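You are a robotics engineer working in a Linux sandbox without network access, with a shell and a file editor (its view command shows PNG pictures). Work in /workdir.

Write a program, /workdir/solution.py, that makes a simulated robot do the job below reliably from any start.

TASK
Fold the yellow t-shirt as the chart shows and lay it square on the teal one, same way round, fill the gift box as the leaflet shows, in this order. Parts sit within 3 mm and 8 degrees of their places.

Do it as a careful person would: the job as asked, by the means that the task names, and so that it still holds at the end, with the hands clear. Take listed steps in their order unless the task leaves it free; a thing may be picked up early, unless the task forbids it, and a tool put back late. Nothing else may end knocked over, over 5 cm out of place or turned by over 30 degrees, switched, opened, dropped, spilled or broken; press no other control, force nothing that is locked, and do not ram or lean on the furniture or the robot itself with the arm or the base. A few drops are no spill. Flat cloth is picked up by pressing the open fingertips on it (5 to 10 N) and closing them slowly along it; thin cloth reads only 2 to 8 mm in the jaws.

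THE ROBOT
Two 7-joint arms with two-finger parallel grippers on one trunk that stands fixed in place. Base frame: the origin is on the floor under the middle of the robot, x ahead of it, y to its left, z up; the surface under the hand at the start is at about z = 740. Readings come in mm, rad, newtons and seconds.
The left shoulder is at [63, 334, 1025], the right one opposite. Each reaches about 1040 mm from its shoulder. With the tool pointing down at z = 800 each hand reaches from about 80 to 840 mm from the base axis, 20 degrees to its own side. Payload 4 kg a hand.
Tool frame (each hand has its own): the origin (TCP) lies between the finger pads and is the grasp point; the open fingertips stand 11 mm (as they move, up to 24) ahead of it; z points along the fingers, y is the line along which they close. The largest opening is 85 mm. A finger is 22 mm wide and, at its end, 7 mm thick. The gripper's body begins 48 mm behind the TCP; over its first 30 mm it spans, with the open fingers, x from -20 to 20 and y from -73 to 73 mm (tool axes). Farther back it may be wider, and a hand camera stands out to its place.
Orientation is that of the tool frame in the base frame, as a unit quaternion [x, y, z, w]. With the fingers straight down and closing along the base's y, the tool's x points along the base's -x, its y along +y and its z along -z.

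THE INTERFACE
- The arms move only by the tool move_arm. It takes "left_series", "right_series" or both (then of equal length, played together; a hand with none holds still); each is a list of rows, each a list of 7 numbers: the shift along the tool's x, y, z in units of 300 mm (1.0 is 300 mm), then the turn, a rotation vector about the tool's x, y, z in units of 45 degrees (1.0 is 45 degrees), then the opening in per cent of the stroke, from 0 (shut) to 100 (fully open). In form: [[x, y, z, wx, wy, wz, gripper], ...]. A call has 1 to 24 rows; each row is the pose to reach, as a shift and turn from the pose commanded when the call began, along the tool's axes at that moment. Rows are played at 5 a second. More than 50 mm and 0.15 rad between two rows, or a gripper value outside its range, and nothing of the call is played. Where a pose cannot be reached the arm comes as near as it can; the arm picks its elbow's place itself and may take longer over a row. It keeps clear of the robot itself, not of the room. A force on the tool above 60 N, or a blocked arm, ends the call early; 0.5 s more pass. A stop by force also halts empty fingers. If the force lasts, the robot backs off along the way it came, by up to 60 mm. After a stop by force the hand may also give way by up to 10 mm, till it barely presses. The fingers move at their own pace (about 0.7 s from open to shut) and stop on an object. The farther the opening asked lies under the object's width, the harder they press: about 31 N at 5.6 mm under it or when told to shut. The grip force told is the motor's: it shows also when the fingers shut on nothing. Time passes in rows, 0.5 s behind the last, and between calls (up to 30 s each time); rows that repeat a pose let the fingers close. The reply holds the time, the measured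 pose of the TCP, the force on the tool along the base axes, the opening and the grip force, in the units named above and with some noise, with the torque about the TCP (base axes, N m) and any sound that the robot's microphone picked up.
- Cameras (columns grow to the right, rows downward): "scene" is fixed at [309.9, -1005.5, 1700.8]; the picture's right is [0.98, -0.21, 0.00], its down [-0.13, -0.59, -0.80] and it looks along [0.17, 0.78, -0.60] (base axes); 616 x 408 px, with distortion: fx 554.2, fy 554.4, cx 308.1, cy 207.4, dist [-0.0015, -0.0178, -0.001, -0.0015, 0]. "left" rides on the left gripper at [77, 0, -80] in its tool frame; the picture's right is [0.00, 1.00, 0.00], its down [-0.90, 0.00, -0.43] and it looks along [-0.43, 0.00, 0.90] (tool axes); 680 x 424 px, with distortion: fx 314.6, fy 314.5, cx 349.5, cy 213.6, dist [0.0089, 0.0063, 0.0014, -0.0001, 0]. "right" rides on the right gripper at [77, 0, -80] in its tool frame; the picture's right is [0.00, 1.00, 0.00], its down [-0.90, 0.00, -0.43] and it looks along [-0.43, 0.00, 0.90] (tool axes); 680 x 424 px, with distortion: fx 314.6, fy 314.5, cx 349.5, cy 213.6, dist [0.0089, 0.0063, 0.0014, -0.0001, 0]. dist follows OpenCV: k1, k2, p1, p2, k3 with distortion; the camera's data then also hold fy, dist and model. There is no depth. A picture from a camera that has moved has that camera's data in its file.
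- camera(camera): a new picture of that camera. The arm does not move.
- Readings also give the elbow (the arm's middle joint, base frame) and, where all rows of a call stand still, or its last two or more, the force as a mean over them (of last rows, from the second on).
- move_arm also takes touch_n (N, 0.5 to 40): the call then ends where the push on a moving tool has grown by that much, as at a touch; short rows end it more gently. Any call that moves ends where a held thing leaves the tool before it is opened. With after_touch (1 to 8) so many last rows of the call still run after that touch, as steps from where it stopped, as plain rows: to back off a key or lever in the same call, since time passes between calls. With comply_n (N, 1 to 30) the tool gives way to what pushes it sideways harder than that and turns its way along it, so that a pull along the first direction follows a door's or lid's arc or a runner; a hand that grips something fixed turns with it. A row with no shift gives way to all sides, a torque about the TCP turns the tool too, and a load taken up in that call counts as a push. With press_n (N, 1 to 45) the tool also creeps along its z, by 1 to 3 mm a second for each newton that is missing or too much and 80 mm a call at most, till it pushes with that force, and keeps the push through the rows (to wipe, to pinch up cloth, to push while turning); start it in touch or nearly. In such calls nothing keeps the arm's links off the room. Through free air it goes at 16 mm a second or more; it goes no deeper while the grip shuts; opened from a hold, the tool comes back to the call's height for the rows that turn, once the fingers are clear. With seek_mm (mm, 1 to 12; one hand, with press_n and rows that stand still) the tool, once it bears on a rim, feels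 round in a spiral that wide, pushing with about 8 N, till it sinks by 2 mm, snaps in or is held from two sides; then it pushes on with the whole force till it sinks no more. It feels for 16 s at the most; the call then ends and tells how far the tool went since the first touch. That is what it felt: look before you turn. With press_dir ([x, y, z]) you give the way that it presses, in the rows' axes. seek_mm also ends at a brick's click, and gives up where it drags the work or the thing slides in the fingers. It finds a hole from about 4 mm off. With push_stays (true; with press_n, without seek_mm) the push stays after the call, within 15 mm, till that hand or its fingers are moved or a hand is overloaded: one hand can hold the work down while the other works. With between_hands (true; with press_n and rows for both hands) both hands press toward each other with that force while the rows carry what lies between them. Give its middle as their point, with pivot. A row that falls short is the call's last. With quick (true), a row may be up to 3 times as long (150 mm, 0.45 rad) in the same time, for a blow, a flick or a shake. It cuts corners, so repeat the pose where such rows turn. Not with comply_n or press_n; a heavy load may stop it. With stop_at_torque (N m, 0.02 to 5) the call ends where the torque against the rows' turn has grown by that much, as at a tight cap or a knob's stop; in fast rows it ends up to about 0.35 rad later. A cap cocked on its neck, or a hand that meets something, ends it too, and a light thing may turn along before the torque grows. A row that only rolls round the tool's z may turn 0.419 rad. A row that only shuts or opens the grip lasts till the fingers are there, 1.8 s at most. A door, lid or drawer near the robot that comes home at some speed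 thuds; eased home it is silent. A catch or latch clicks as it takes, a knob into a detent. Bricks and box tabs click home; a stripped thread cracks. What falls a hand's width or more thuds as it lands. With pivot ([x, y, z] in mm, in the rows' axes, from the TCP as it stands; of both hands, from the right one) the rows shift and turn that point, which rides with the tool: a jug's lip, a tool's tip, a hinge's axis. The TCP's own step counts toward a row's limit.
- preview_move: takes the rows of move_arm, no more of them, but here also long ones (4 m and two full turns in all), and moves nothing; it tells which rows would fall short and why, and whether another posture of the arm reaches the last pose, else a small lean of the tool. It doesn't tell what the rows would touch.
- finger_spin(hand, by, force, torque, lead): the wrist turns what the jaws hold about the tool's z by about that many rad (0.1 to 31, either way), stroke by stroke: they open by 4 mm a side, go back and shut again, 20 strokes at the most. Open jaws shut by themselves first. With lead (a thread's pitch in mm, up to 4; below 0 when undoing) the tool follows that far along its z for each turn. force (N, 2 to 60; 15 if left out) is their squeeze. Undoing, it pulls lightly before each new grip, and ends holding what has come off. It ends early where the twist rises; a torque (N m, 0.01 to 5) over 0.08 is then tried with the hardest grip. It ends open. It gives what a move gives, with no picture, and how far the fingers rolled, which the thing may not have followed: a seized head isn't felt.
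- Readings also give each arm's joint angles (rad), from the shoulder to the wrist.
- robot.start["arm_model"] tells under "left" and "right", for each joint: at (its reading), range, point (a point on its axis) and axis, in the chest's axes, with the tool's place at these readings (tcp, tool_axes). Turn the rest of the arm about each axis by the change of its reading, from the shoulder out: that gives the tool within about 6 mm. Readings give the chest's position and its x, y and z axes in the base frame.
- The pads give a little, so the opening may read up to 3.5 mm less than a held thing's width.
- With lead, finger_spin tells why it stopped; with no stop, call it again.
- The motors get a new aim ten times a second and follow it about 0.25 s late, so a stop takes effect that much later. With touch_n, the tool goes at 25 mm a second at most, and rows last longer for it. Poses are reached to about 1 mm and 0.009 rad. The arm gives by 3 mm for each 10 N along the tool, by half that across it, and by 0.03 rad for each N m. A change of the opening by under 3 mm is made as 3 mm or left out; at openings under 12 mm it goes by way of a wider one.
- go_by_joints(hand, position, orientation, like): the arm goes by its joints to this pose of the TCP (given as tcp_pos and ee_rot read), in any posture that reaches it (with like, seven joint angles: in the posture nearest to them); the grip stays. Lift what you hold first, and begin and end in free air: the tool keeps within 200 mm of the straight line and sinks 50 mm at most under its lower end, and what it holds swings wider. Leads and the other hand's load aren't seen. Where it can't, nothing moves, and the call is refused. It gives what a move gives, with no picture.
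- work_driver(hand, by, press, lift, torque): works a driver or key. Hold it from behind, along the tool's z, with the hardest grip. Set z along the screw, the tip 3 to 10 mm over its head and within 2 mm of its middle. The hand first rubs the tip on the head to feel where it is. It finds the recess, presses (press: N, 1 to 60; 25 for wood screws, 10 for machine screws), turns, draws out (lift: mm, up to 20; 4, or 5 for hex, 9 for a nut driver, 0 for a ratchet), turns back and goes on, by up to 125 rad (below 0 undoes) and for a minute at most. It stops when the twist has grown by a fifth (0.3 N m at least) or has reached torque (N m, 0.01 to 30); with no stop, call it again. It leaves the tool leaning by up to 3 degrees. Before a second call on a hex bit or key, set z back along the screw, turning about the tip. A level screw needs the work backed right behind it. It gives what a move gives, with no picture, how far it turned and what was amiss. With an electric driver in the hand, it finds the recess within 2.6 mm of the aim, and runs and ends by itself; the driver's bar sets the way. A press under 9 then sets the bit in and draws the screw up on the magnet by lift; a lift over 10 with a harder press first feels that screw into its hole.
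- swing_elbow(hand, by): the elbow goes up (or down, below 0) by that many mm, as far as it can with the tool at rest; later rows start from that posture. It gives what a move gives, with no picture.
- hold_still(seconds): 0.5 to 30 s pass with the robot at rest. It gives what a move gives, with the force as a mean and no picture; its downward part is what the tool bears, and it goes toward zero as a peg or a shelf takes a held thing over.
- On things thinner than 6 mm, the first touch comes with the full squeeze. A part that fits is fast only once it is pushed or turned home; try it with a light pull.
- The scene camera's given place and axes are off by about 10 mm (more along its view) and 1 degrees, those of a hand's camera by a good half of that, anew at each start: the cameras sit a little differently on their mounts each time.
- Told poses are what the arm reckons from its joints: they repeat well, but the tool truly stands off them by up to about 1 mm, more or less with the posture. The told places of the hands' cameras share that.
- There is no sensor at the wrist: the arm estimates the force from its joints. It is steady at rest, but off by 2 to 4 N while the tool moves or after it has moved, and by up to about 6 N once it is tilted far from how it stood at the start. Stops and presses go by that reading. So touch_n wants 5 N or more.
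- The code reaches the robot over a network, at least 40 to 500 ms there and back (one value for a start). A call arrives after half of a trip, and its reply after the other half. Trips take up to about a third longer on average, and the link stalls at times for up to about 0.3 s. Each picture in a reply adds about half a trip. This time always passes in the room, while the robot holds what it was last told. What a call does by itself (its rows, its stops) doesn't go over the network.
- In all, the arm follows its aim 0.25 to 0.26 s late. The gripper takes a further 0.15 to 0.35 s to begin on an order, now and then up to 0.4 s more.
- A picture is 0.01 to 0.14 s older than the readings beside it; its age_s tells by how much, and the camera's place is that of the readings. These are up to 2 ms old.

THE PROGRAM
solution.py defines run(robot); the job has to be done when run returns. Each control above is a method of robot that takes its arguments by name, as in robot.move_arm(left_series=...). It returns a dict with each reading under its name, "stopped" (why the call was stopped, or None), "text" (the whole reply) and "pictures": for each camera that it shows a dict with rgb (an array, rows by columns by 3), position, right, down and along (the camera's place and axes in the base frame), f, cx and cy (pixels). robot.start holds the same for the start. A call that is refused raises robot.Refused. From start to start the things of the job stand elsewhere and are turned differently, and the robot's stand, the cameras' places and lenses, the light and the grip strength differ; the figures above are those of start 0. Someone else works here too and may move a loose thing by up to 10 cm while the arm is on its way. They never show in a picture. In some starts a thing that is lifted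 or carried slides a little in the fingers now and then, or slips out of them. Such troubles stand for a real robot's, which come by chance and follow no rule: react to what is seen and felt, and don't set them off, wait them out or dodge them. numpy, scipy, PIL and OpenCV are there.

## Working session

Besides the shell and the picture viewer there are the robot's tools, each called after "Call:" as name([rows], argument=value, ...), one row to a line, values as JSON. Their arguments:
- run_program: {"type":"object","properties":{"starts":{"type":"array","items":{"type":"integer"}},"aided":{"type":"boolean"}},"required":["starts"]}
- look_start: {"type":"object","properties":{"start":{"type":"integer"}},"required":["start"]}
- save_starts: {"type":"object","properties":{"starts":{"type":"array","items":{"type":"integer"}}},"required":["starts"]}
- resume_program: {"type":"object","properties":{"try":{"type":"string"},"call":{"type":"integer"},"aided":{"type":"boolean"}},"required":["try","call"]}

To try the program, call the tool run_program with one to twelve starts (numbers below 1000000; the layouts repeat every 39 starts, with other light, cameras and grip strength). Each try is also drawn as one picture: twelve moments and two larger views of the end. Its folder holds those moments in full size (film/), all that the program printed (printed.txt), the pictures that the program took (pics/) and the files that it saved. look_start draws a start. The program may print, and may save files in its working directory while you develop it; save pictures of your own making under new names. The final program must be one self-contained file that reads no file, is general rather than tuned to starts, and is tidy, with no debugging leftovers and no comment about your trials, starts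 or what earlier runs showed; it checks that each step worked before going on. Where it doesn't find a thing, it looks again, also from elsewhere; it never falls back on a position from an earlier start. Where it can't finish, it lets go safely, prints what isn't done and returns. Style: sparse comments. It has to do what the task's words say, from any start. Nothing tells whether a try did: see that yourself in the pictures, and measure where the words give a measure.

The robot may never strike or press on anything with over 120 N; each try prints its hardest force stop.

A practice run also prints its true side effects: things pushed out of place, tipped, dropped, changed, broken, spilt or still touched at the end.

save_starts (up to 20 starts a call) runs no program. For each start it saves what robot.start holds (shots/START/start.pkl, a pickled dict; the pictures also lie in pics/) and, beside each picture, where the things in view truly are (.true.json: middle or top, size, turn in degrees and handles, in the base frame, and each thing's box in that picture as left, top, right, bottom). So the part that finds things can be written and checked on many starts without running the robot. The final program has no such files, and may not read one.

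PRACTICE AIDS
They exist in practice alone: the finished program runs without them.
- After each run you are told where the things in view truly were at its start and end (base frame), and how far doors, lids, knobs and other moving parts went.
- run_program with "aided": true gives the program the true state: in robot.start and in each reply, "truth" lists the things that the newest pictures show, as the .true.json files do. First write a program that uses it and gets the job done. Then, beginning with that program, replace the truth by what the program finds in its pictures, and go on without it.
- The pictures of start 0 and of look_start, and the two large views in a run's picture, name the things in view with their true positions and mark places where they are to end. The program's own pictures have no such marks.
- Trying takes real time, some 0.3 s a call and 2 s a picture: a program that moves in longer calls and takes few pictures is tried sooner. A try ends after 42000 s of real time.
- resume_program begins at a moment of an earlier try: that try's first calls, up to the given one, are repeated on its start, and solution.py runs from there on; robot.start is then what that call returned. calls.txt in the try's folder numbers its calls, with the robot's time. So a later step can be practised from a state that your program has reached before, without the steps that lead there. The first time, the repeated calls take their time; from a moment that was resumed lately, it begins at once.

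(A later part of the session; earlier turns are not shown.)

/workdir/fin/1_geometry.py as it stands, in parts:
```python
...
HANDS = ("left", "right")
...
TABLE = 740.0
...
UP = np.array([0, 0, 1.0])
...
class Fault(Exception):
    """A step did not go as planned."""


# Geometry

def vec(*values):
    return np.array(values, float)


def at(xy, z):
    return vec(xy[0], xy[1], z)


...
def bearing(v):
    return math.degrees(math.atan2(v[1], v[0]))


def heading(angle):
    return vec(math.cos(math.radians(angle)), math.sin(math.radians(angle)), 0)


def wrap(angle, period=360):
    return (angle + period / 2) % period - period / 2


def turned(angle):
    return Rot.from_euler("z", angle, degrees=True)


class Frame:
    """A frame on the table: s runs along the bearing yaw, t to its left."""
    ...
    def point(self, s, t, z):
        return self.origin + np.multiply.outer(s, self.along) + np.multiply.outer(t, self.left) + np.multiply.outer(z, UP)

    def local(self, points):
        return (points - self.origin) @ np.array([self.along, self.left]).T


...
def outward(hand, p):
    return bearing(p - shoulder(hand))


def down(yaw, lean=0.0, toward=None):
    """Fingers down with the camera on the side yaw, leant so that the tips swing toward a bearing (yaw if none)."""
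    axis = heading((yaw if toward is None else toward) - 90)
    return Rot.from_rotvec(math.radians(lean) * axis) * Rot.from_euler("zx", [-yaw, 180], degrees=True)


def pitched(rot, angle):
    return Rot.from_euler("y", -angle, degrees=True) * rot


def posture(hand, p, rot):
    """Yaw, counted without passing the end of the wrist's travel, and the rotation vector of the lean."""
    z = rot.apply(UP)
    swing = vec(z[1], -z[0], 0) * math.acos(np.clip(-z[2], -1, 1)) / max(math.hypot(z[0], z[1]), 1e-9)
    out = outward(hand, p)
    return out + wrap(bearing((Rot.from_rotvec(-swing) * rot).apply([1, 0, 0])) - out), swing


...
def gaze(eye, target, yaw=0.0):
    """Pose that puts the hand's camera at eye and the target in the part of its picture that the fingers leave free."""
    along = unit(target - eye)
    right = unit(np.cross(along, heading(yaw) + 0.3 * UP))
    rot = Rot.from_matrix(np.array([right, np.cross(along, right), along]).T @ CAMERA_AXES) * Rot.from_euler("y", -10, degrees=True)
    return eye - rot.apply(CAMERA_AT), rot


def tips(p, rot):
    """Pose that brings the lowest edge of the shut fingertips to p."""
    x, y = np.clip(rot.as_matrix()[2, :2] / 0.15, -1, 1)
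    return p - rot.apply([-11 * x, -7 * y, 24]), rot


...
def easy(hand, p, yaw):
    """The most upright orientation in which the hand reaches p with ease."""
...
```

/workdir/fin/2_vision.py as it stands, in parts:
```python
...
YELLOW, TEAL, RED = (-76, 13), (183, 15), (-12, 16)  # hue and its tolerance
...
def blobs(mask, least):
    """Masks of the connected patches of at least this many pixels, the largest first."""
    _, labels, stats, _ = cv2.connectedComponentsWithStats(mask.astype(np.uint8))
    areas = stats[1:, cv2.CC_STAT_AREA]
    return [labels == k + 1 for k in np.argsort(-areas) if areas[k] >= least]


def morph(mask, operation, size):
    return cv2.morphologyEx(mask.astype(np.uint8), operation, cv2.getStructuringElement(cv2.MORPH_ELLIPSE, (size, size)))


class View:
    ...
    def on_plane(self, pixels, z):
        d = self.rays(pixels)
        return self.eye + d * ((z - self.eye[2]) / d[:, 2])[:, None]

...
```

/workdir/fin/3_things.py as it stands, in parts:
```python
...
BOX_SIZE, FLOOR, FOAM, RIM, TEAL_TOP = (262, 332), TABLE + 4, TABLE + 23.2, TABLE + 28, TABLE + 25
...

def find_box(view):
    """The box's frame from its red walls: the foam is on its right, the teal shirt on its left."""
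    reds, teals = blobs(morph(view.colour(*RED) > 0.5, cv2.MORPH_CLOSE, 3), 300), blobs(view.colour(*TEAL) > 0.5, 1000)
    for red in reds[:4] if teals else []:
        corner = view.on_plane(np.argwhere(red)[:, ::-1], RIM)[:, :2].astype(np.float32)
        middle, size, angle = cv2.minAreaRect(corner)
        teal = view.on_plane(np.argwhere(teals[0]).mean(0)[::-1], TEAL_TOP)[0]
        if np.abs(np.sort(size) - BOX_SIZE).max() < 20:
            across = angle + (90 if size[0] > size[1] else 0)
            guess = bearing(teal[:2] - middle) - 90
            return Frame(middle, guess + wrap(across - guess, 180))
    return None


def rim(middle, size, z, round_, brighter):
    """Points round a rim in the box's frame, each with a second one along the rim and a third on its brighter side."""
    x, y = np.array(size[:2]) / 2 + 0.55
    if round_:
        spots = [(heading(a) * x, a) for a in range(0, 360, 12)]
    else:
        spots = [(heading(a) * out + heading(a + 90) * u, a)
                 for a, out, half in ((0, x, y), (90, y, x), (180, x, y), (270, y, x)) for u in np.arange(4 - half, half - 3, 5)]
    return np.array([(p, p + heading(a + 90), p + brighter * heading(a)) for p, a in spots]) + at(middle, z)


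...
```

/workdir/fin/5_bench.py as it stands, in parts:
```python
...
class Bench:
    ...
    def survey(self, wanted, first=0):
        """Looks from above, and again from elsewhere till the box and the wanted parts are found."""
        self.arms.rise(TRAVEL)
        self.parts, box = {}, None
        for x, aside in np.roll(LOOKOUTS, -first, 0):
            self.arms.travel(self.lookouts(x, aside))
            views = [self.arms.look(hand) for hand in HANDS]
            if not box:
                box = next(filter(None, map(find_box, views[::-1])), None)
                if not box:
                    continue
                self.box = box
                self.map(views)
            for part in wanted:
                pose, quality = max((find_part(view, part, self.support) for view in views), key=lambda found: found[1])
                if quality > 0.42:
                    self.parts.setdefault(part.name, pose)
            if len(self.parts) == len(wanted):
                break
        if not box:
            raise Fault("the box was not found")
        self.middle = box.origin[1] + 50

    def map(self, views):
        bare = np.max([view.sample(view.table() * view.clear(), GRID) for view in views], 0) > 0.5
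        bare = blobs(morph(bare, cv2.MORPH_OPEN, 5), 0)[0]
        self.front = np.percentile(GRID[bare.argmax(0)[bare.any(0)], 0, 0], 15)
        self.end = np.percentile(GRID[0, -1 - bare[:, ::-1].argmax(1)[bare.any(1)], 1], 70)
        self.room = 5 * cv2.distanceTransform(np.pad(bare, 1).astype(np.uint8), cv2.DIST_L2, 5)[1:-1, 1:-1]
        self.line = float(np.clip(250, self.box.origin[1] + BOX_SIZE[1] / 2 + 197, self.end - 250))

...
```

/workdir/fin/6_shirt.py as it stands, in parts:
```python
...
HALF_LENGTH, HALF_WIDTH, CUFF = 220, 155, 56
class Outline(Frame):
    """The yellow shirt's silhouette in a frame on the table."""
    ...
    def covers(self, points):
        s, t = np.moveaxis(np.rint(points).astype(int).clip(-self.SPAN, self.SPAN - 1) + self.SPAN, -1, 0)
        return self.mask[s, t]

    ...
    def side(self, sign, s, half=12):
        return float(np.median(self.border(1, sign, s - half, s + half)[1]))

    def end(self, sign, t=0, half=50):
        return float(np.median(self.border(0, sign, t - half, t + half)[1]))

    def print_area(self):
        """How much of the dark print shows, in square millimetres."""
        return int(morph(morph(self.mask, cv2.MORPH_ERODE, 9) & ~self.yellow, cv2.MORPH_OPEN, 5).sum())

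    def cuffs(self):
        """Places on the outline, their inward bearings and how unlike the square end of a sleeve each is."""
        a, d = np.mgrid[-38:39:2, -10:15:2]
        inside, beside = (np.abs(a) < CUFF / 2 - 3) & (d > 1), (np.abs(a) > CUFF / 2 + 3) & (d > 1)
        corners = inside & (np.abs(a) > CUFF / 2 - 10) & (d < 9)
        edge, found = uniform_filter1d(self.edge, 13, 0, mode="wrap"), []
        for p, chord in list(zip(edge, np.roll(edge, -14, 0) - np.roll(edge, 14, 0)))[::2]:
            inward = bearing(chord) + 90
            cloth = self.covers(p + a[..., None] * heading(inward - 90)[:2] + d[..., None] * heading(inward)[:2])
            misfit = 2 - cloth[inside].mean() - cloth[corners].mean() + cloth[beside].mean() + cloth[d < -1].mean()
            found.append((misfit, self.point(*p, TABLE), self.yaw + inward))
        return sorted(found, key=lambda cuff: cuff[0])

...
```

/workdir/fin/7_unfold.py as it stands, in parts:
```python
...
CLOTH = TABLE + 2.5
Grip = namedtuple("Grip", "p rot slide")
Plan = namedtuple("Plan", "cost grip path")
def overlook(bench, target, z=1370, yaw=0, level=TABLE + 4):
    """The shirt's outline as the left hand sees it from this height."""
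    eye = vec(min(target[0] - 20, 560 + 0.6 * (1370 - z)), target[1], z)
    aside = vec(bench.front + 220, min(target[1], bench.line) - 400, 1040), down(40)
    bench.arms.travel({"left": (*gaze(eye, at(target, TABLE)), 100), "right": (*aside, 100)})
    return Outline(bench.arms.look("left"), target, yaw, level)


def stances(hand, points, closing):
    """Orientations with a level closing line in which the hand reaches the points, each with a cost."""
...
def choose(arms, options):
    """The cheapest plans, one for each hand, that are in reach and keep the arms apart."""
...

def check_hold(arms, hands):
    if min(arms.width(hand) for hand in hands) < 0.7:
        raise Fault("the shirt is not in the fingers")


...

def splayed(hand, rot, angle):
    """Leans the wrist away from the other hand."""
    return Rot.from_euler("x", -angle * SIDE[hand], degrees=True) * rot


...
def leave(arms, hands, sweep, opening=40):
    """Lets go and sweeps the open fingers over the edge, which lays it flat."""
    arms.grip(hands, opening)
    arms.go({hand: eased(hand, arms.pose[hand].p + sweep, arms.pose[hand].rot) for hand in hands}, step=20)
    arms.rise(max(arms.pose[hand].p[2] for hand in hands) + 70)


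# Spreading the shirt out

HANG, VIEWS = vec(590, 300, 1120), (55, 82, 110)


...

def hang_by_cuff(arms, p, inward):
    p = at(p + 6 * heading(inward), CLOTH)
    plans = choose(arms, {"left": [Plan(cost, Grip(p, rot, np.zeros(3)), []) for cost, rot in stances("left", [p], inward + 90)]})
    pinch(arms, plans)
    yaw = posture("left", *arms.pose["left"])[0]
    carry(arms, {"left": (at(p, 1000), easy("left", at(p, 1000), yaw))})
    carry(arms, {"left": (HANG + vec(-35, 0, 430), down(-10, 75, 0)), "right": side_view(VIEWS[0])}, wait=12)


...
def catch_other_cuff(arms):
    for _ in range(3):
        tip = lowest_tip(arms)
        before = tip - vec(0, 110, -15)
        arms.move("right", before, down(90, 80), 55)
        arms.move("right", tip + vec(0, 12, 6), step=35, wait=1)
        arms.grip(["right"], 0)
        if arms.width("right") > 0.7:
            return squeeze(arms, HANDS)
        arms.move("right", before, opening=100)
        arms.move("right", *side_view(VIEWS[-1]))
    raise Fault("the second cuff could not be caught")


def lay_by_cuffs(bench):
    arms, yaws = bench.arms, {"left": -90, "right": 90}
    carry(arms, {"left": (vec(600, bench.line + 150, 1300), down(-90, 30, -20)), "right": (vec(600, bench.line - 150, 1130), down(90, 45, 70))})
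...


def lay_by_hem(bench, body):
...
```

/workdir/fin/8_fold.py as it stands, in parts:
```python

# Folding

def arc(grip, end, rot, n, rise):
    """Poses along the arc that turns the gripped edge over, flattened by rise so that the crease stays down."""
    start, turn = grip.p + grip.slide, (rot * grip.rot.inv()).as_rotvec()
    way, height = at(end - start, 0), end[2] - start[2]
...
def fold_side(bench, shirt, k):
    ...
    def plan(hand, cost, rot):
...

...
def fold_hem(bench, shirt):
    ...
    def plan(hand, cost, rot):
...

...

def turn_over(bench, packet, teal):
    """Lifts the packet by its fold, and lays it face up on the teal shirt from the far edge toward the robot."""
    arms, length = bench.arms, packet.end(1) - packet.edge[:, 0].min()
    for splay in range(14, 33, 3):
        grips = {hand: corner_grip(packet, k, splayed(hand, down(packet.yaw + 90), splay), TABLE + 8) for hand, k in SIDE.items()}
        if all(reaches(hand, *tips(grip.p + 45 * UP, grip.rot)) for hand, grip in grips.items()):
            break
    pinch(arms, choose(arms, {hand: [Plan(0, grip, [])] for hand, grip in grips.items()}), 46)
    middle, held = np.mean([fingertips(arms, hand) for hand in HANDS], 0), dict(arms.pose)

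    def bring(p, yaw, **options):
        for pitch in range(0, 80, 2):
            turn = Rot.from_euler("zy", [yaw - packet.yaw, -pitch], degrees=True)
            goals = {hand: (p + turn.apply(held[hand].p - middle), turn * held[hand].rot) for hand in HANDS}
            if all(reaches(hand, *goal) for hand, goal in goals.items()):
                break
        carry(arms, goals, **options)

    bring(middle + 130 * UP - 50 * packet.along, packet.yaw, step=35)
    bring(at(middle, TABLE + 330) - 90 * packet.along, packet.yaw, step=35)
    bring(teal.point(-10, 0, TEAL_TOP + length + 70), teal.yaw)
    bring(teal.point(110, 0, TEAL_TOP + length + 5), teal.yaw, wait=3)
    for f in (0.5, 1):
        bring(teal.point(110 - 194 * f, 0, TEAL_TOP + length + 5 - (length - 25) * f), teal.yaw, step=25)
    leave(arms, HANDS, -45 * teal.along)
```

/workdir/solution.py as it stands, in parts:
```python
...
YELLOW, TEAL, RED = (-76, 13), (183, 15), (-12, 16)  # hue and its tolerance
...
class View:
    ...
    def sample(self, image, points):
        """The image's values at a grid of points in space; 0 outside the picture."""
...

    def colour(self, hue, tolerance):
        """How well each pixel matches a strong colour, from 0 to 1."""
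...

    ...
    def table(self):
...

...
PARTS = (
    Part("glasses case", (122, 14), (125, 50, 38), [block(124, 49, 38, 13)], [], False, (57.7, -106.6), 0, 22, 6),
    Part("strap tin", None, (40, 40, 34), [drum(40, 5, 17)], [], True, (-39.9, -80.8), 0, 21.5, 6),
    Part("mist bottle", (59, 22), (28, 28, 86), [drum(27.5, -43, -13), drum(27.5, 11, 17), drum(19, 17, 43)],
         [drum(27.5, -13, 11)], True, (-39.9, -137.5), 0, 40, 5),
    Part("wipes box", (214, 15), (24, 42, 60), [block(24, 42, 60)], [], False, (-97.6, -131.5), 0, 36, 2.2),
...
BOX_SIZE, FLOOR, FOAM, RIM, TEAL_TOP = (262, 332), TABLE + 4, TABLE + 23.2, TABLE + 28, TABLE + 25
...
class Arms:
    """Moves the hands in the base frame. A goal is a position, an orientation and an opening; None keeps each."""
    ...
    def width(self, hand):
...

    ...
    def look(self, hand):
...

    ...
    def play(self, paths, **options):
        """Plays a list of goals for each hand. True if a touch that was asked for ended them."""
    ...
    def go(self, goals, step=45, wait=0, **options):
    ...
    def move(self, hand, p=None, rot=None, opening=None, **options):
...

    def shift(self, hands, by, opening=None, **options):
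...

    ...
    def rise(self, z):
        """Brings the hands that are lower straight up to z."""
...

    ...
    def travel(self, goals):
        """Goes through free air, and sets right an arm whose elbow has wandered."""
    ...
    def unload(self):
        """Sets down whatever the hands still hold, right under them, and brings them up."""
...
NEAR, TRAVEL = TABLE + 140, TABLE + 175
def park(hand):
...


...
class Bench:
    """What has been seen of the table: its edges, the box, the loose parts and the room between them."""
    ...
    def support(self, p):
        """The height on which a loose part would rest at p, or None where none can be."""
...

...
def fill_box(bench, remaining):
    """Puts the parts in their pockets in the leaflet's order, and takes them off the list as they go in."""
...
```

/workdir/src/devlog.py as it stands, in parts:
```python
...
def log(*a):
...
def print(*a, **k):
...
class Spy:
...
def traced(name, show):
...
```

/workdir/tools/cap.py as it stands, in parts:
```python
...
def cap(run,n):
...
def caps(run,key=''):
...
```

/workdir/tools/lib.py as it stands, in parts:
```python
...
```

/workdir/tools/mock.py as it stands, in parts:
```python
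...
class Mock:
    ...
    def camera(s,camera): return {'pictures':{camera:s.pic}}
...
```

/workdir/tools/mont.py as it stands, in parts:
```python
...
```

```bash
cd /workdir; python3 - <<'E'
s=open('fin/1_geometry.py').read()
s=s.replace('''    """A step did not go as planned."""
''','''    """A step did not go as planned."""


class Missed(Fault):
    """A grip on the shirt failed before anything was moved, so the step can be tried again."""
''')
open('fin/1_geometry.py','w').write(s)

s=open('fin/6_shirt.py').read()
s=s.replace('''    def cuffs(self):''','''    def change(self, view, p):
        """The share of the place round p that looks different in a later view."""
        near = p + np.stack(np.mgrid[-34:35:2, -34:35:2, 2:3], -1)[:, :, 0]
        cloth, bare = (view.sample(image, near) > 0.5 for image in (view.colour(*YELLOW), view.table()))
        return float(np.where(self.covers(self.local(near)), bare & ~cloth, cloth).mean())

    def flat(self):
        """Whether the shirt, seen in its own frame, is spread out from hem to collar with both sleeves out."""
        return (self.mask.sum() > 128000 and self.edge[:, 0].min() < 22 - HALF_LENGTH
                and all(k * self.side(k, -120, 30) > HALF_WIDTH + 20 for k in (1, -1)))

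    def cuffs(self):''')
open('fin/6_shirt.py','w').write(s)

s=open('fin/7_unfold.py').read()
s=s.replace('''    eye = vec(min(target[0] - 20, 560 + 0.6 * (1370 - z)), target[1], z)
    aside = vec(bench.front + 220, min(target[1], bench.line) - 400, 1040), down(40)''','''    eye = vec(np.clip(target[0] - 20, 400, 560 + 0.6 * (1370 - z)), np.clip(target[1], 60, 560), z)
    aside = vec(bench.front + 220, min(eye[1], bench.line) - 400, 1040), down(40)''')
old=s[s.index("def check_hold("):s.index("def splayed(")]
new='''def has_cloth(arms, hand):
    return arms.opening[hand] == 0 and arms.width(hand) > 0.7


def check_hold(arms, hands, fault=Fault):
    if not all(has_cloth(arms, hand) for hand in hands):
        raise fault("the shirt is not in the fingers")


def squeeze(arms, hands):
    weak = [hand for hand in hands if arms.state[hand + "_grasp_force"] < 12]
    if weak:
        arms.play({hand: [(*arms.pose[hand], opening) for opening in (4, 0)] for hand in weak})


def pinch(arms, shirt, plans, opening=40):
    """Sets the open fingertips on the cloth, and shuts them while the hands slide."""
    grips = {hand: plan.grip for hand, plan in plans.items()}
    arms.go({hand: (*tips(grip.p + 45 * UP, grip.rot), opening) for hand, grip in grips.items()})
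    if max(shirt.change(arms.look(hand), grip.p) for hand, grip in grips.items()) > 0.4:
        raise Missed("the shirt is not where it was seen")
    arms.go({hand: tips(grip.p, grip.rot) for hand, grip in grips.items()}, step=20)
    if any(grip.slide.any() for grip in grips.values()):
        arms.play({hand: [(*tips(grip.p + grip.slide * k / 3, grip.rot), opening * max(2 - k, 0) / 3) for k in range(4)]
                   for hand, grip in grips.items()})
    else:
        arms.grip(grips, 0)
    arms.shift(grips, 6 * UP)
    squeeze(arms, grips)
    check_hold(arms, grips, Missed)


'''
s=s.replace(old,new)
s=s.replace('''def hang_by_cuff(arms, p, inward):
    p = at(p + 6 * heading(inward), CLOTH)''','''def hang_by_cuff(arms, shirt, p, inward):
    p = at(p + 6 * heading(inward), CLOTH)''')
s=s.replace('''    pinch(arms, plans)
    yaw = posture''','''    pinch(arms, shirt, plans)
    yaw = posture''')
s=s.replace('''    pinch(arms, plans)
    half =''','''    pinch(arms, body, plans)
    half =''')
s=s.replace('''        if arms.width("right") > 0.7:
            return squeeze(arms, HANDS)''','''        if has_cloth(arms, "right"):
            return squeeze(arms, HANDS)''')
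s=s.replace('''

# Spreading the shirt out
''','''

def put_down(bench):
    """Frees both hands. What they hold in the air, one of them draws out over the table first."""
    arms = bench.arms
    hand, other = sorted(HANDS, key=lambda hand: not has_cloth(arms, hand))
    aloft = has_cloth(arms, hand) and arms.pose[hand].p[2] > TABLE + 110
    arms.grip([other] if aloft else HANDS, 45)
    arms.rise(TRAVEL)
    if aloft:
        arms.travel({other: park(other)})
        for x, z in ((380, 1200), (170, TABLE + 50)):
            p = vec(bench.front + x, bench.line - 70, z)
            arms.move(hand, p, easy(hand, p, outward(hand, p)))
        leave(arms, [hand], np.zeros(3))


# Spreading the shirt out
''')
open('fin/7_unfold.py','w').write(s)

s=open('fin/8_fold.py').read()
s=s.replace("pinch(arms, plans)","pinch(arms, shirt, plans)")
s=s.replace("pinch(arms, choose(","pinch(arms, packet, choose(")
s=s.replace('''Rot.from_euler("zy", [yaw - packet.yaw, -pitch], degrees=True)''','''pitched(turned(yaw - packet.yaw), pitch)''')
open('fin/8_fold.py','w').write(s)
E
cat > fin/9_run.py <<'E'


# The job

def find_shirt(bench):
    for y in (0, -250, 200):
        try:
            shirt = overlook(bench, vec(bench.front + 310, bench.line + y, TABLE))
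            return shirt if np.abs(shirt.edge).max() < Outline.SPAN - 5 else overlook(bench, shirt.middle)
        except Fault:
            continue
    raise Fault("the yellow shirt was not found")


def take_off_box(bench, shirt):
    """Brings a shirt that lies badly on the teal one back to the table."""
    arms, teal = bench.arms, pile(bench)
    shirt = Outline(shirt.view, teal.origin, teal.yaw, TEAL_TOP + 10)
    places = [p for s in range(-70, 71, 35) for t in (-50, 0, 50) if shirt.covers(vec(s, t)) for p in [shirt.point(s, t, TEAL_TOP + 4)]]
    p = min(places, key=lambda p: np.linalg.norm(p - shirt.middle))
    arms.travel({"left": park("left")})
    pinch(arms, shirt, choose(arms, {"right": [Plan(cost, Grip(p, rot, np.zeros(3)), []) for cost, rot in stances("right", [p], 90)]}), 70)
    arms.rise(1200)
    put_down(bench)


def spread(bench):
    """Works the shirt till it lies flat and face down with its hem on the far side. Returns its outline."""
    arms, draws = bench.arms, 0
    for _ in range(10):
        try:
            shirt = find_shirt(bench)
            body = shirt.body()
            face_up = bool(body) and body.print_area() > 600
            if body and not face_up and body.flat():
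                return body
            if body and not face_up and draws < 3:
                draws += 1
                lay_by_hem(bench, body)
            elif shirt.covers(shirt.local(pile(bench).point(*np.mgrid[-70:71:35, -50:51:50], 0))).sum() > 2:
                take_off_box(bench, shirt)
            else:
                draws, shirt = 0, shirt if shirt.mask.sum() > 60000 else overlook(bench, shirt.middle, 1080)
                cuffs = [cuff for cuff in shirt.cuffs() if bench.support(cuff[1]) == TABLE and not (face_up and body.local(cuff[1])[1] > -HALF_WIDTH)]
                hang_by_cuff(arms, shirt, *(cuffs or shirt.cuffs())[0][1:])
                catch_other_cuff(arms)
                lay_by_cuffs(bench)
        except Fault as fault:
            print("While spreading the shirt:", fault)
            put_down(bench)
    raise Fault("the shirt could not be spread out")


def persist(bench, step):
    """Does a step, and again if its grip was missed."""
    for _ in range(2):
        try:
            return step()
        except Missed as fault:
            print("While folding the shirt:", fault)
            put_down(bench)
    return step()


def fold_shirt(bench):
    body = spread(bench)

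    def seen(s, z, level, *bounds):
        """The outline from over s, if its left edge, its right edge and its length lie within their bounds."""
        shirt = Outline(overlook(bench, body.point(s, 0, 0), z).view, body.origin, body.yaw, TABLE + level)
        measures = shirt.edge[:, 1].max(), -shirt.edge[:, 1].min(), np.ptp(shirt.edge[:, 0])
        if not all(low < measure < high for measure, (low, high) in zip(measures, bounds)):
            raise Fault("the shirt does not lie as it should")
        return shirt

    out, tucked, whole, halved = (170, 300), (50, 135), (390, 490), (185, 280)
    persist(bench, lambda: fold_side(bench, seen(0, 1370, 4, out, out, whole), 1))
    persist(bench, lambda: fold_side(bench, seen(0, 1370, 8, tucked, out, whole), -1))
    persist(bench, lambda: fold_hem(bench, seen(0, 1370, 8, tucked, tucked, whole)))
    persist(bench, lambda: turn_over(bench, seen(-110, 1150, 14, tucked, tucked, halved), pile(bench)))


def overhang(bench):
    """By how much the folded shirt's edges miss those of the teal one, at the worst."""
    arms, teal = bench.arms, pile(bench)
    arms.travel({"left": park("left"), "right": (*gaze(teal.point(-60, 0, 1130), teal.point(0, 0, TEAL_TOP)), 100)})
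    shirt = Outline(arms.look("right"), teal.origin, teal.yaw, TEAL_TOP + 20)
    return float(np.abs(np.r_[shirt.edge.max(0), -shirt.edge.min(0)] - np.tile(TEAL_SIZE, 2) / 2).max())


def run(robot):
    arms, remaining, undone = Arms(robot), list(PARTS), ["the shirt is not folded and on the teal one"]
    try:
        bench = Bench(arms)
        for _ in range(3):
            try:
                clear_table(bench)
                fold_shirt(bench)
                miss = overhang(bench)
                undone = ["the shirt's edges miss the teal one's by %.0f mm" % miss] * (miss > 25)
                break
            except Fault as fault:
                print("While folding the shirt:", fault)
                put_down(bench)
        else:
            raise Fault("the shirt could not be folded")
        fill_box(bench, remaining)
    except (Fault, robot.Refused) as fault:
        print("Stopped:", fault)
    try:
        arms.unload()
        arms.travel({hand: park(hand) for hand in HANDS})
    except (Fault, robot.Refused) as fault:
        print("While drawing back:", fault)
    undone += ["the %s is not in its pocket" % part.name for part in remaining]
    print("Not done: " + "; ".join(undone) if undone else "Done.")
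E
python3 - <<'E'
s=open('/workdir/fin/8_fold.py').read()
s=s.replace('''def turn_over(''','''def pile(bench):
    """The frame of the teal shirt, with s toward its collar."""
    return Frame(bench.box.point(-3, 55, 0), bench.box.yaw)


def turn_over(''')
s=s.replace('''# Folding
''','''# Folding

TEAL_SIZE = (229, 189)

''')
open('/workdir/fin/8_fold.py','w').write(s)
E
cat > src/devfull.py <<'E'


def corners():
    t = TRUTH.get('yellow t-shirt')
    return (np.array(t['own_corners'] + [t['neck']]).astype(int), t['top_z'], t['lies_open']) if t else (np.zeros((5, 3)),)
traced('crease', lambda r, *a: (r,))
traced('lowest_tip', lambda r, *a: (r, corners()[0][1:3]))
traced('choose', lambda r, *a: [(h, round(p.cost), round(posture(h, p.grip.p, p.grip.rot)[0]), round(math.degrees(np.linalg.norm(posture(h, p.grip.p, p.grip.rot)[1])))) for h, p in r.items()])
traced('overhang', lambda r, *a: (r,))
traced('seated', lambda r, *a: (r,))
_change = Outline.change
def _ch(self, view, p):
    r = _change(self, view, p); log('    change', r); return r
Outline.change = _ch
def profile(o):
    try:
        log('   sides', [[round(o.side(k, s)) for k in (1, -1)] for s in (-170, -100, -30, 100, 180) if s < o.end(1)], 'ends', o.edge[:, 0].min(), o.end(1), 'area', int(o.mask.sum()), o.origin, o.yaw, *corners())
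    except Fault: log('   sides ?')
def before(name):
    f = globals()[name]
    def wrapped(bench, o, *a):
        log('STEP', name, 'call', CALLS[0]); profile(o); return f(bench, o, *a)
    globals()[name] = wrapped
for _n in ('lay_by_hem', 'fold_side', 'fold_hem', 'turn_over'): before(_n)
_carry = carry
def carry(arms, goals, **o):
    _carry(arms, goals, **o)
    if 'turn_over' in __import__('sys')._getframe(2).f_code.co_name and o.get('wait'):
        arms.robot.camera(camera='scene'); log('   hang', *corners())
def final_looks(arms, c):
    arms.go({'left': gaze(vec(c[0] - 130, c[1] + 330, 1000), at(c, 770), -90) + (100,), 'right': gaze(vec(c[0] - 40, c[1], 1130), at(c, 770)) + (100,)})
    arms.look('left'); arms.look('right'); t = TRUTH.get('yellow t-shirt')
    if t: log('END', c, (np.array(t['corners']) - at(c, 765)).astype(int), t['top_z'], (corners()[0] - at(c, 765)).astype(int))
_overhang = overhang
def overhang(bench):
    final_looks(bench.arms, pile(bench).origin); return _overhang(bench)
_clear = clear_table
def clear_table(bench):
    pickle.dump(bench.arms.optics, open('optics.pkl', 'wb')); _clear(bench)
    log('front', bench.front, 'end', bench.end, 'line', bench.line, 'box', bench.box.origin, bench.box.yaw)
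_run = run
def run(robot):
    _run(Spy(robot))
E
cat > mk.sh <<'E'
#!/bin/bash
cd /workdir; cat $(ls fin/[0-9]*.py) src/devlog.py "$@" > solution.py; python3 -c "import solution"; python3 -m pyflakes solution.py 2>/dev/null
E
./mk.sh src/devfull.py; cat tools/cap.py | head -30
```

```text
import os,sys,time; sys.path.insert(0,'/workdir/tools')
from lib import *
from mont import mont
exec(''.join(open(f).read() for f in sorted(glob.glob('/workdir/fin/[0-8]*.py'))))
np.set_printoptions(precision=1,suppress=True,linewidth=200)
def cap(run,n):
    h,c,p,t,L=pickle.load(open(f'/workdir/runs/{run}/cap/{n:03d}.pkl','rb'))
    p['rgb']=cv2.imdecode(p['rgb'],1)
    o=f'/workdir/runs/{run}/optics.pkl'
    v=View(p,*(pickle.load(open(o,'rb')).get(h,()) if os.path.exists(o) else ()))
    v.hand,v.caller,v.truth,v.last,v.n=h,c,{x['name']:x for x in t or []},L,n
    return v
def caps(run,key=''):
    out=[]
    for f in sorted(glob.glob(f'/workdir/runs/{run}/cap/*.pkl')):
        if key in pickle.load(open(f,'rb'))[1]: out.append(cap(run,int(os.path.basename(f)[:-4])))
    return out
def show(ims,cols,labels=None,scale=1.0):
    mont([np.ascontiguousarray(i[:,:,::-1]) if i.ndim==3 else i for i in ims],cols,'/workdir/view/a.png',labels,scale)
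import os
if __name__=='__main__' and len(sys.argv)>3:
    run,cols,scale=sys.argv[1],int(sys.argv[2]),float(sys.argv[3])
    vs=sum([[cap(run,int(a))] if a.isdigit() else caps(run,a) for a in sys.argv[4:]],[])
    show([v.rgb for v in vs],cols,['%d %s %s'%(v.n,v.hand[0],v.caller.split('<')[0]) for v in vs],scale)
```

```bash
cd /workdir; python3 - <<'E'
s=open('fin/3_things.py').read()
old=s[s.index("def find_box("):s.index("def rim(")]
new='''def find_box(view, known):
    """The box's frame from its red walls. The teal shirt tells its left side, unless that is known from before."""
    reds, teals = blobs(morph(view.colour(*RED) > 0.5, cv2.MORPH_CLOSE, 3), 40), blobs(view.colour(*TEAL) > 0.5, 1000)
    walls = [view.on_plane(np.argwhere(red)[:, ::-1], RIM) for red in reds[:6]]
    walls += [np.vstack([wall for wall in walls if (np.abs(known.local(wall)) < np.add(BOX_SIZE, 24) / 2).all()] + [known.origin])] if known else []
    for wall in walls if teals or known else []:
        middle, size, angle = cv2.minAreaRect(wall[:, :2].astype(np.float32))
        if np.abs(np.sort(size) - BOX_SIZE).max() < 20:
            across = angle + (90 if size[0] > size[1] else 0)
            guess = known.yaw if known else bearing(view.on_plane(np.argwhere(teals[0]).mean(0)[::-1], TEAL_TOP)[0, :2] - middle) - 90
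            return Frame(middle, guess + wrap(across - guess, 180))
    return None


'''
s=s.replace(old,new)
open('fin/3_things.py','w').write(s)
s=open('fin/5_bench.py').read()
s=s.replace("box = next(filter(None, map(find_box, views[::-1])), None)","box = next(filter(None, (find_box(view, self.box) for view in views[::-1])), None)")
open('fin/5_bench.py','w').write(s)
E
cat > tools/t14.py <<'E'
exec(open('/workdir/tools/cap.py').read().split("import os\nif __name__")[0])
for st in (3,5,12,15):
    run='027_start%d'%st
    vs=caps(run,'overlook'); L=open(f'/workdir/runs/{run}/log.txt').read()
    import re
    front,line=[float(x) for x in re.search(r'front (\S+) end \S+ line (\S+)',L).groups()]
    place=vec(front+310,line,740); body=None
    for i,v in enumerate(vs):
        o=Outline(v,place,0)
        if i<4:
            body=o.body()
            print(run,v.n,'area',o.mask.sum(),'edge',np.abs(o.edge).max(),'body',bool(body),body and (body.flat(),body.print_area(),body.edge[:,0].min(),[body.side(k,-120,30) for k in (1,-1)] if body.edge[:,0].min()<-150 else None))
        if i>=3:
            o=Outline(v,body.origin,body.yaw,748); print('    ',v.n,o.edge[:,1].max(),-o.edge[:,1].min(),np.ptp(o.edge[:,0]), 'body?',bool(Outline(v,place,0).body()))
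    for v in caps(run,'final_looks'):
        b=v.truth.get('gift box'); 
        if b: 
            f=find_box(v,Frame(b['centre'],0)); print('   box',v.hand,b['centre'],f and (f.origin,f.yaw))
E
python3 tools/t14.py
```

```text
027_start3 51 area 32955 edge 242.0 body False None
027_start3 53 area 33638 edge 241.0 body False None
027_start3 81 area 98423 edge 224.0 body True (np.False_, 0, np.float64(-88.0), None)
027_start3 98 area 141582 edge 238.0 body True (True, 0, np.float64(-222.0), [190.0, -193.0])
     98 201.0 199.0 440.0 body? True
     118 92.0 198.0 440.0 body? False
     140 90.0 88.0 442.0 body? False
     151 94.0 88.0 217.0 body? False
   box left [720.0, -230.0, 754.0] None
   box right [720.0, -230.0, 754.0] (array([ 720.5, -229.5,    0. ]), 0.03971252590417862)
027_start5 50 area 32918 edge 286.0 body False None
027_start5 52 area 33596 edge 290.0 body False None
027_start5 81 area 104008 edge 231.0 body True (np.False_, 0, np.float64(-138.0), None)
027_start5 98 area 141779 edge 240.0 body True (True, 0, np.float64(-220.0), [201.0, -197.0])
     98 206.0 199.0 440.0 body? True
     120 91.0 199.0 441.0 body? False
     141 89.0 85.0 439.0 body? False
     153 95.0 86.0 220.0 body? False
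   box left [770.0, -280.0, 754.0] None
   box right [770.0, -280.0, 754.0] (array([ 769.8, -282. ,    0. ]), -0.13568115234375)
027_start12 56 area 32363 edge 199.0 body False None
027_start12 59 area 33347 edge 200.0 body False None
027_start12 88 area 95987 edge 226.0 body True (np.False_, 943, np.float64(-102.0), None)
027_start12 105 area 143030 edge 238.0 body True (True, 0, np.float64(-221.0), [191.0, -211.0])
     105 199.0 213.0 438.0 body? True
     121 93.0 213.0 439.0 body? False
     143 91.0 90.0 440.0 body? False
     155 92.0 89.0 221.0 body? False
   box left [670.0, -380.0, 754.0] None
   box right [670.0, -380.0, 754.0] (array([ 670.7, -380.6,    0. ]), -0.1192169189453125)
027_start15 56 area 32119 edge 268.0 body False None
027_start15 58 area 33570 edge 268.0 body False None
027_start15 85 area 100825 edge 230.0 body True (np.False_, 0, np.float64(-138.0), None)
027_start15 102 area 140256 edge 237.0 body True (True, 0, np.float64(-218.0), [219.0, -194.0])
     102 228.0 202.0 436.0 body? True
     123 87.0 201.0 436.0 body? False
     144 83.0 90.0 440.0 body? False
     156 89.0 96.0 234.0 body? False
   box left [670.0, -30.0, 754.0] None
   box right [670.0, -30.0, 754.0] (array([669.9, -28.5,   0. ]), -0.0461883544921875)
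```

```bash
cd /workdir; python3 - <<'E'
s=open('fin/9_run.py').read()
s=s.replace('''            face_up = bool(body) and body.print_area() > 600
            if body and not face_up and body.flat():
                return body
            if body and not face_up and draws < 3:''','''            flat = bool(body) and body.flat()
            if flat and body.print_area() < 600:
                return body
            if body and not flat and draws < 3:''')
s=s.replace("not (face_up and body","not (flat and body")
open('fin/9_run.py','w').write(s)
import json,glob
for i in range(39):
    try:
        t=json.load(open(glob.glob(f'shots/{i}/pics/*scene*.true.json')[0]))
        t=t if isinstance(t,list) else t.get('things',t)
        b=[x for x in t if x['name']=='gift box'][0]['centre']; print(i,b[:2],end='; ')
    except Exception as e: print(i,repr(e))
E
./mk.sh src/devfull.py
```

```text
0 [720.0, -130.0]; 1 [670.0, -130.0]; 2 [770.0, -180.0]; 3 [720.0, -230.0]; 4 [720.0, -130.0]; 5 [770.0, -280.0]; 6 [720.0, -230.0]; 7 [670.0, -180.0]; 8 [720.0, -130.0]; 9 [720.0, -80.0]; 10 [720.0, -80.0]; 11 [670.0, -180.0]; 12 [670.0, -380.0]; 13 [770.0, -180.0]; 14 [720.0, -80.0]; 15 [670.0, -30.0]; 16 [670.0, -80.0]; 17 [670.0, -80.0]; 18 [720.0, -130.0]; 19 [670.0, -180.0]; 20 [720.0, -180.0]; 21 [670.0, -130.0]; 22 IndexError('list index out of range')
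23 [770.0, -80.0]; 24 IndexError('list index out of range')
25 [720.0, -230.0]; 26 [670.0, -180.0]; 27 [720.0, -130.0]; 28 IndexError('list index out of range')
29 [720.0, -30.0]; 30 [670.0, -80.0]; 31 [720.0, -130.0]; 32 [670.0, -80.0]; 33 [670.0, -180.0]; 34 [770.0, -180.0]; 35 [670.0, -280.0]; 36 [670.0, -180.0]; 37 [720.0, -180.0]; 38 [670.0, -230.0]; 
```

Call:
run_program(starts=[29,12,23,0], aided=true)

```text
start 29: the program ran to its end; ended at 1757 s after 736 calls; force stops 0; side effects: none; picture: runs/029_start29/film.png
truly, at the start (base frame, mm): yellow t-shirt middle [695.0, 474.0, 761.0], its own corners (two of the hem, then the upper outer ends) [[660.0, 463.0, 751.0], [685.0, 475.0, 741.0], [726.0, 428.0, 741.0], [608.0, 519.0, 741.0]], the middle of its top edge [721.0, 527.0, 743.0], 22% lying open; small glasses case middle [542.0, 71.0, 759.0], turned 2.0 degrees; strap tin middle [495.0, -226.0, 757.0], turned 71.0 degrees; lens mist bottle middle [533.0, -100.0, 783.0], turned 115.0 degrees; sun stick middle [453.0, 13.0, 771.0], turned -19.0 degrees; wipes box middle [535.0, 233.0, 770.0], turned 14.0 degrees; gift box middle [720.0, -30.0, 754.0], turned -90.0 degrees; folded teal t-shirt middle [717.0, 25.0, 754.0], turned -90.0 degrees; blue cloth middle [666.0, -292.0, 762.0], its own corners [[679.0, -345.0, 740.0], [778.0, -297.0, 740.0], [721.0, -346.0, 771.0], [630.0, -225.0, 740.0]], 20% lying open
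truly, at the end (base frame, mm): yellow t-shirt middle [530.0, 283.0, 763.0], its own corners (two of the hem, then the upper outer ends) [[412.0, 254.0, 770.0], [509.0, 246.0, 784.0], [527.0, 209.0, 741.0], [619.0, 268.0, 765.0]], the middle of its top edge [578.0, 300.0, 742.0], 26% lying open; small glasses case middle [411.0, -350.0, 759.0], turned -93.0 degrees; strap tin middle [495.0, -226.0, 757.0], turned 71.0 degrees; lens mist bottle middle [533.0, -100.0, 783.0], turned 115.0 degrees; wipes box middle [440.0, -89.0, 770.0], turned 82.0 degrees
While spreading the shirt: the shirt is not in the fingers
While spreading the shirt: the shirt is not in the fingers
While spreading the shirt: the shirt is not in the fingers
While spreading the shirt: the shirt is not in the fingers
While spreading the shirt: the shirt is not in the fingers
While spreading the shirt: the shirt is not in the fingers
While spreading the shirt: the shirt is not in the fingers
While spreading the shirt: the shirt is not in the fingers
While spreading the shirt: the shirt is not in the fingers
While spreading the shirt: the shirt is not in the fingers
While folding the shirt: the shirt could not be spread out
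While spreading the shirt: the shirt is not in the fingers
While spreading the shirt: the shirt is not in the fingers
While spreading the shirt: the shirt is not in the fingers
While spreading the shirt: the shirt is not in the fingers
While spreading the shirt: the shirt is not in the fingers
While spreading the shirt: the shirt is not in the fingers
While spreading the shirt: the shirt is not in the fingers
While spreading the shirt: the shirt is not in the fingers
While spreading the shirt: the shirt is not in the fingers
While spreading the shirt: the shirt is not in the fingers
While folding the shirt: the shirt could not be spread out
While spreading the shirt: the shirt is not in the fingers
While spreading the shirt: the shirt is not in the fingers
While spreading the shirt: the shirt is not in the fingers
While spreading the shirt: the shirt is not in the fingers
While spreading the shirt: the shirt is not in the fingers
While spreading the shirt: the shirt is not in the fingers
While spreading the shirt: the shirt is not in the fingers
While spreading the shirt: the shirt is not in the fingers
While spreading the shirt: the shirt is not in the fingers
While spreading the shirt: the shirt is not in the fingers
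While folding the shirt: the shirt could not be spread out
Stopped: the shirt could not be folded
Not done: the shirt is not folded and on the teal one; the glasses case is not in its pocket; the strap tin is not in its pocket; the mist bottle is not in its pocket; the wipes box is not in its pocket; the sun stick is not in its pocket

start 12: the program ran to its end; ended at 1603 s after 693 calls; force stops 0; side effects: none; picture: runs/029_start12/film.png
truly, at the start (base frame, mm): yellow t-shirt middle [606.0, 87.0, 761.0], its own corners (two of the hem, then the upper outer ends) [[570.0, 83.0, 750.0], [597.0, 90.0, 741.0], [630.0, 37.0, 741.0], [527.0, 146.0, 741.0]], the middle of its top edge [641.0, 136.0, 743.0], 23% lying open; small glasses case middle [484.0, -270.0, 759.0], turned 5.0 degrees; strap tin middle [635.0, -130.0, 757.0], turned -144.0 degrees; lens mist bottle middle [350.0, -355.0, 783.0], turned -93.0 degrees; sun stick middle [426.0, -165.0, 771.0], turned -84.0 degrees; wipes box middle [465.0, -416.0, 770.0], turned 37.0 degrees; folded teal t-shirt middle [667.0, -325.0, 754.0], turned -90.0 degrees; gift box middle [670.0, -380.0, 754.0], turned -90.0 degrees
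truly, at the end (base frame, mm): yellow t-shirt middle [482.0, 10.0, 763.0], its own corners (two of the hem, then the upper outer ends) [[611.0, 66.0, 742.0], [545.0, 91.0, 762.0], [384.0, -11.0, 790.0], [598.0, -66.0, 741.0]], the middle of its top edge [461.0, 32.0, 769.0], 27% lying open; small glasses case middle [484.0, -270.0, 759.0], turned 5.0 degrees; strap tin middle [421.0, -600.0, 757.0], turned 160.0 degrees; lens mist bottle middle [350.0, -355.0, 783.0], turned -93.0 degrees; sun stick middle [465.0, -524.0, 771.0], turned -103.0 degrees; wipes box middle [465.0, -416.0, 770.0], turned 37.0 degrees; blue cloth middle [616.0, -642.0, 762.0], its own corners [[629.0, -695.0, 740.0], [728.0, -647.0, 740.0], [671.0, -696.0, 771.0], [580.0, -575.0, 740.0]], 20% lying open; gift box middle [670.0, -380.0, 754.0], turned -90.0 degrees
While spreading the shirt: the shirt is not in the fingers
While spreading the shirt: the shirt is not in the fingers
While spreading the shirt: the shirt is not in the fingers
While spreading the shirt: the shirt is not in the fingers
While spreading the shirt: the shirt is not in the fingers
While spreading the shirt: the shirt is not in the fingers
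While spreading the shirt: the shirt is not in the fingers
While spreading the shirt: the shirt is not in the fingers
While spreading the shirt: the shirt is not in the fingers
While spreading the shirt: the shirt is not in the fingers
While folding the shirt: the shirt could not be spread out
While spreading the shirt: the shirt is not in the fingers
While spreading the shirt: the shirt is not in the fingers
While spreading the shirt: the shirt is not in the fingers
While spreading the shirt: the shirt is not in the fingers
While spreading the shirt: the shirt is not in the fingers
While spreading the shirt: the shirt is not in the fingers
While spreading the shirt: the shirt is not in the fingers
While spreading the shirt: the shirt is not in the fingers
While spreading the shirt: the shirt is not in the fingers
While spreading the shirt: the shirt is not in the fingers
While folding the shirt: the shirt could not be spread out
While spreading the shirt: the shirt is not in the fingers
While spreading the shirt: the shirt is not in the fingers
While spreading the shirt: the shirt is not in the fingers
While spreading the shirt: the shirt is not in the fingers
While spreading the shirt: the shirt is not in the fingers
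While spreading the shirt: the shirt is not in the fingers
While spreading the shirt: the shirt is not in the fingers
While spreading the shirt: the shirt is not in the fingers
While spreading the shirt: the shirt is not in the fingers
While spreading the shirt: the shirt is not in the fingers
While folding the shirt: the shirt could not be spread out
Stopped: the shirt could not be folded
Not done: the shirt is not folded and on the teal one; the glasses case is not in its pocket; the strap tin is not in its pocket; the mist bottle is not in its pocket; the wipes box is not in its pocket; the sun stick is not in its pocket

start 23: the program ran to its end; ended at 1417 s after 711 calls; force stops 0; side effects: none; picture: runs/029_start23/film.png
truly, at the start (base frame, mm): yellow t-shirt middle [669.0, 393.0, 761.0], its own corners (two of the hem, then the upper outer ends) [[633.0, 396.0, 750.0], [660.0, 398.0, 741.0], [682.0, 339.0, 741.0], [604.0, 466.0, 741.0]], the middle of its top edge [713.0, 433.0, 743.0], 23% lying open; small glasses case middle [502.0, -89.0, 759.0], turned 27.0 degrees; strap tin middle [489.0, 77.0, 757.0], turned 13.0 degrees; lens mist bottle middle [565.0, -292.0, 783.0], turned -86.0 degrees; sun stick middle [480.0, -221.0, 771.0], turned 31.0 degrees; wipes box middle [758.0, 152.0, 770.0], turned -126.0 degrees; blue cloth middle [716.0, -342.0, 762.0], its own corners [[729.0, -395.0, 740.0], [828.0, -347.0, 740.0], [771.0, -396.0, 771.0], [680.0, -275.0, 740.0]], 20% lying open; gift box middle [770.0, -80.0, 754.0], turned -90.0 degrees; folded teal t-shirt middle [767.0, -25.0, 754.0], turned -90.0 degrees
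truly, at the end (base frame, mm): yellow t-shirt middle [608.0, 200.0, 765.0], its own corners (two of the hem, then the upper outer ends) [[570.0, 251.0, 744.0], [726.0, 204.0, 742.0], [739.0, 206.0, 741.0], [482.0, 219.0, 776.0]], the middle of its top edge [579.0, 192.0, 757.0], 23% lying open; small glasses case middle [502.0, -89.0, 759.0], turned 27.0 degrees; strap tin middle [486.0, -470.0, 757.0], turned -49.0 degrees; lens mist bottle middle [565.0, -292.0, 783.0], turned -86.0 degrees; sun stick middle [480.0, -221.0, 771.0], turned 31.0 degrees; wipes box middle [375.0, -55.0, 770.0], turned -95.0 degrees
While spreading the shirt: the shirt is not in the fingers
While spreading the shirt: the shirt is not in the fingers
While spreading the shirt: the shirt is not in the fingers
While spreading the shirt: the shirt is not in the fingers
While spreading the shirt: the shirt is not in the fingers
While spreading the shirt: the shirt is not in the fingers
While spreading the shirt: the shirt is not in the fingers
While spreading the shirt: the shirt is not in the fingers
While spreading the shirt: the shirt is not in the fingers
While spreading the shirt: the shirt is not in the fingers
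While folding the shirt: the shirt could not be spread out
While spreading the shirt: the shirt is not in the fingers
While spreading the shirt: the shirt is not in the fingers
While spreading the shirt: the shirt is not in the fingers
While spreading the shirt: the shirt is not in the fingers
While spreading the shirt: the shirt is not in the fingers
While spreading the shirt: the shirt is not in the fingers
While spreading the shirt: the shirt is not in the fingers
While spreading the shirt: the shirt is not in the fingers
While spreading the shirt: the shirt is not in the fingers
While spreading the shirt: the shirt is not in the fingers
While folding the shirt: the shirt could not be spread out
While spreading the shirt: the shirt is not in the fingers
While spreading the shirt: the shirt is not in the fingers
While spreading the shirt: the shirt is not in the fingers
While spreading the shirt: the shirt is not in the fingers
While spreading the shirt: the shirt is not in the fingers
While spreading the shirt: the shirt is not in the fingers
While spreading the shirt: the shirt is not in the fingers
While spreading the shirt: the shirt is not in the fingers
While spreading the shirt: the shirt is not in the fingers
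While spreading the shirt: the shirt is not in the fingers
While folding the shirt: the shirt could not be spread out
Stopped: the shirt could not be folded
Not done: the shirt is not folded and on the teal one; the glasses case is not in its pocket; the strap tin is not in its pocket; the mist bottle is not in its pocket; the wipes box is not in its pocket; the sun stick is not in its pocket

start 0: the program ran to its end; ended at 1496 s after 756 calls; force stops 0; side effects: none; picture: runs/029_start0/film.png
truly, at the start (base frame, mm): yellow t-shirt middle [623.0, 363.0, 761.0], its own corners (two of the hem, then the upper outer ends) [[588.0, 358.0, 751.0], [614.0, 366.0, 741.0], [649.0, 314.0, 741.0], [543.0, 419.0, 741.0]], the middle of its top edge [657.0, 413.0, 743.0], 22% lying open; small glasses case middle [489.0, 62.0, 759.0], turned 80.0 degrees; strap tin middle [408.0, -231.0, 757.0], turned 86.0 degrees; lens mist bottle middle [468.0, -32.0, 783.0], turned -149.0 degrees; sun stick middle [384.0, -60.0, 771.0], turned 2.0 degrees; wipes box middle [658.0, 183.0, 770.0], turned -71.0 degrees; folded teal t-shirt middle [717.0, -75.0, 754.0], turned -90.0 degrees; gift box middle [720.0, -130.0, 754.0], turned -90.0 degrees
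truly, at the end (base frame, mm): yellow t-shirt middle [499.0, 200.0, 763.0], its own corners (two of the hem, then the upper outer ends) [[584.0, 173.0, 800.0], [649.0, 186.0, 742.0], [578.0, 181.0, 741.0], [407.0, 157.0, 766.0]], the middle of its top edge [460.0, 154.0, 742.0], 28% lying open; small glasses case middle [466.0, -370.0, 759.0], turned 84.0 degrees; strap tin middle [408.0, -231.0, 757.0], turned 86.0 degrees; lens mist bottle middle [501.0, -236.0, 783.0], turned -173.0 degrees; sun stick middle [384.0, -60.0, 771.0], turned 2.0 degrees; wipes box middle [469.0, -145.0, 770.0], turned -102.0 degrees; blue cloth middle [666.0, -392.0, 762.0], its own corners [[679.0, -445.0, 740.0], [778.0, -397.0, 740.0], [721.0, -446.0, 771.0], [630.0, -325.0, 740.0]], 20% lying open
While spreading the shirt: the shirt is not in the fingers
While spreading the shirt: the shirt is not in the fingers
While spreading the shirt: the shirt is not in the fingers
While spreading the shirt: the shirt is not in the fingers
While spreading the shirt: the shirt is not in the fingers
While spreading the shirt: the shirt is not in the fingers
While spreading the shirt: the shirt is not in the fingers
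While spreading the shirt: the shirt is not in the fingers
While spreading the shirt: the shirt is not in the fingers
While spreading the shirt: the shirt is not in the fingers
While folding the shirt: the shirt could not be spread out
While spreading the shirt: the shirt is not in the fingers
While spreading the shirt: the shirt is not in the fingers
While spreading the shirt: the shirt is not in the fingers
While spreading the shirt: the shirt is not in the fingers
While spreading the shirt: the shirt is not in the fingers
While spreading the shirt: the shirt is not in the fingers
While spreading the shirt: the shirt is not in the fingers
While spreading the shirt: the shirt is not in the fingers
While spreading the shirt: the shirt is not in the fingers
While spreading the shirt: the shirt is not in the fingers
While folding the shirt: the shirt could not be spread out
While spreading the shirt: the shirt is not in the fingers
While spreading the shirt: the shirt is not in the fingers
While spreading the shirt: the shirt is not in the fingers
While spreading the shirt: the shirt is not in the fingers
While spreading the shirt: the shirt is not in the fingers
While spreading the shirt: the shirt is not in the fingers
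While spreading the shirt: the shirt is not in the fingers
While spreading the shirt: the shirt is not in the fingers
While spreading the shirt: the shirt is not in the fingers
While spreading the shirt: the shirt is not in the fingers
While folding the shirt: the shirt could not be spread out
Stopped: the shirt could not be folded
Not done: the shirt is not folded and on the teal one; the glasses case is not in its pocket; the strap tin is not in its pocket; the mist bottle is not in its pocket; the wipes box is not in its pocket; the sun stick is not in its pocket
```

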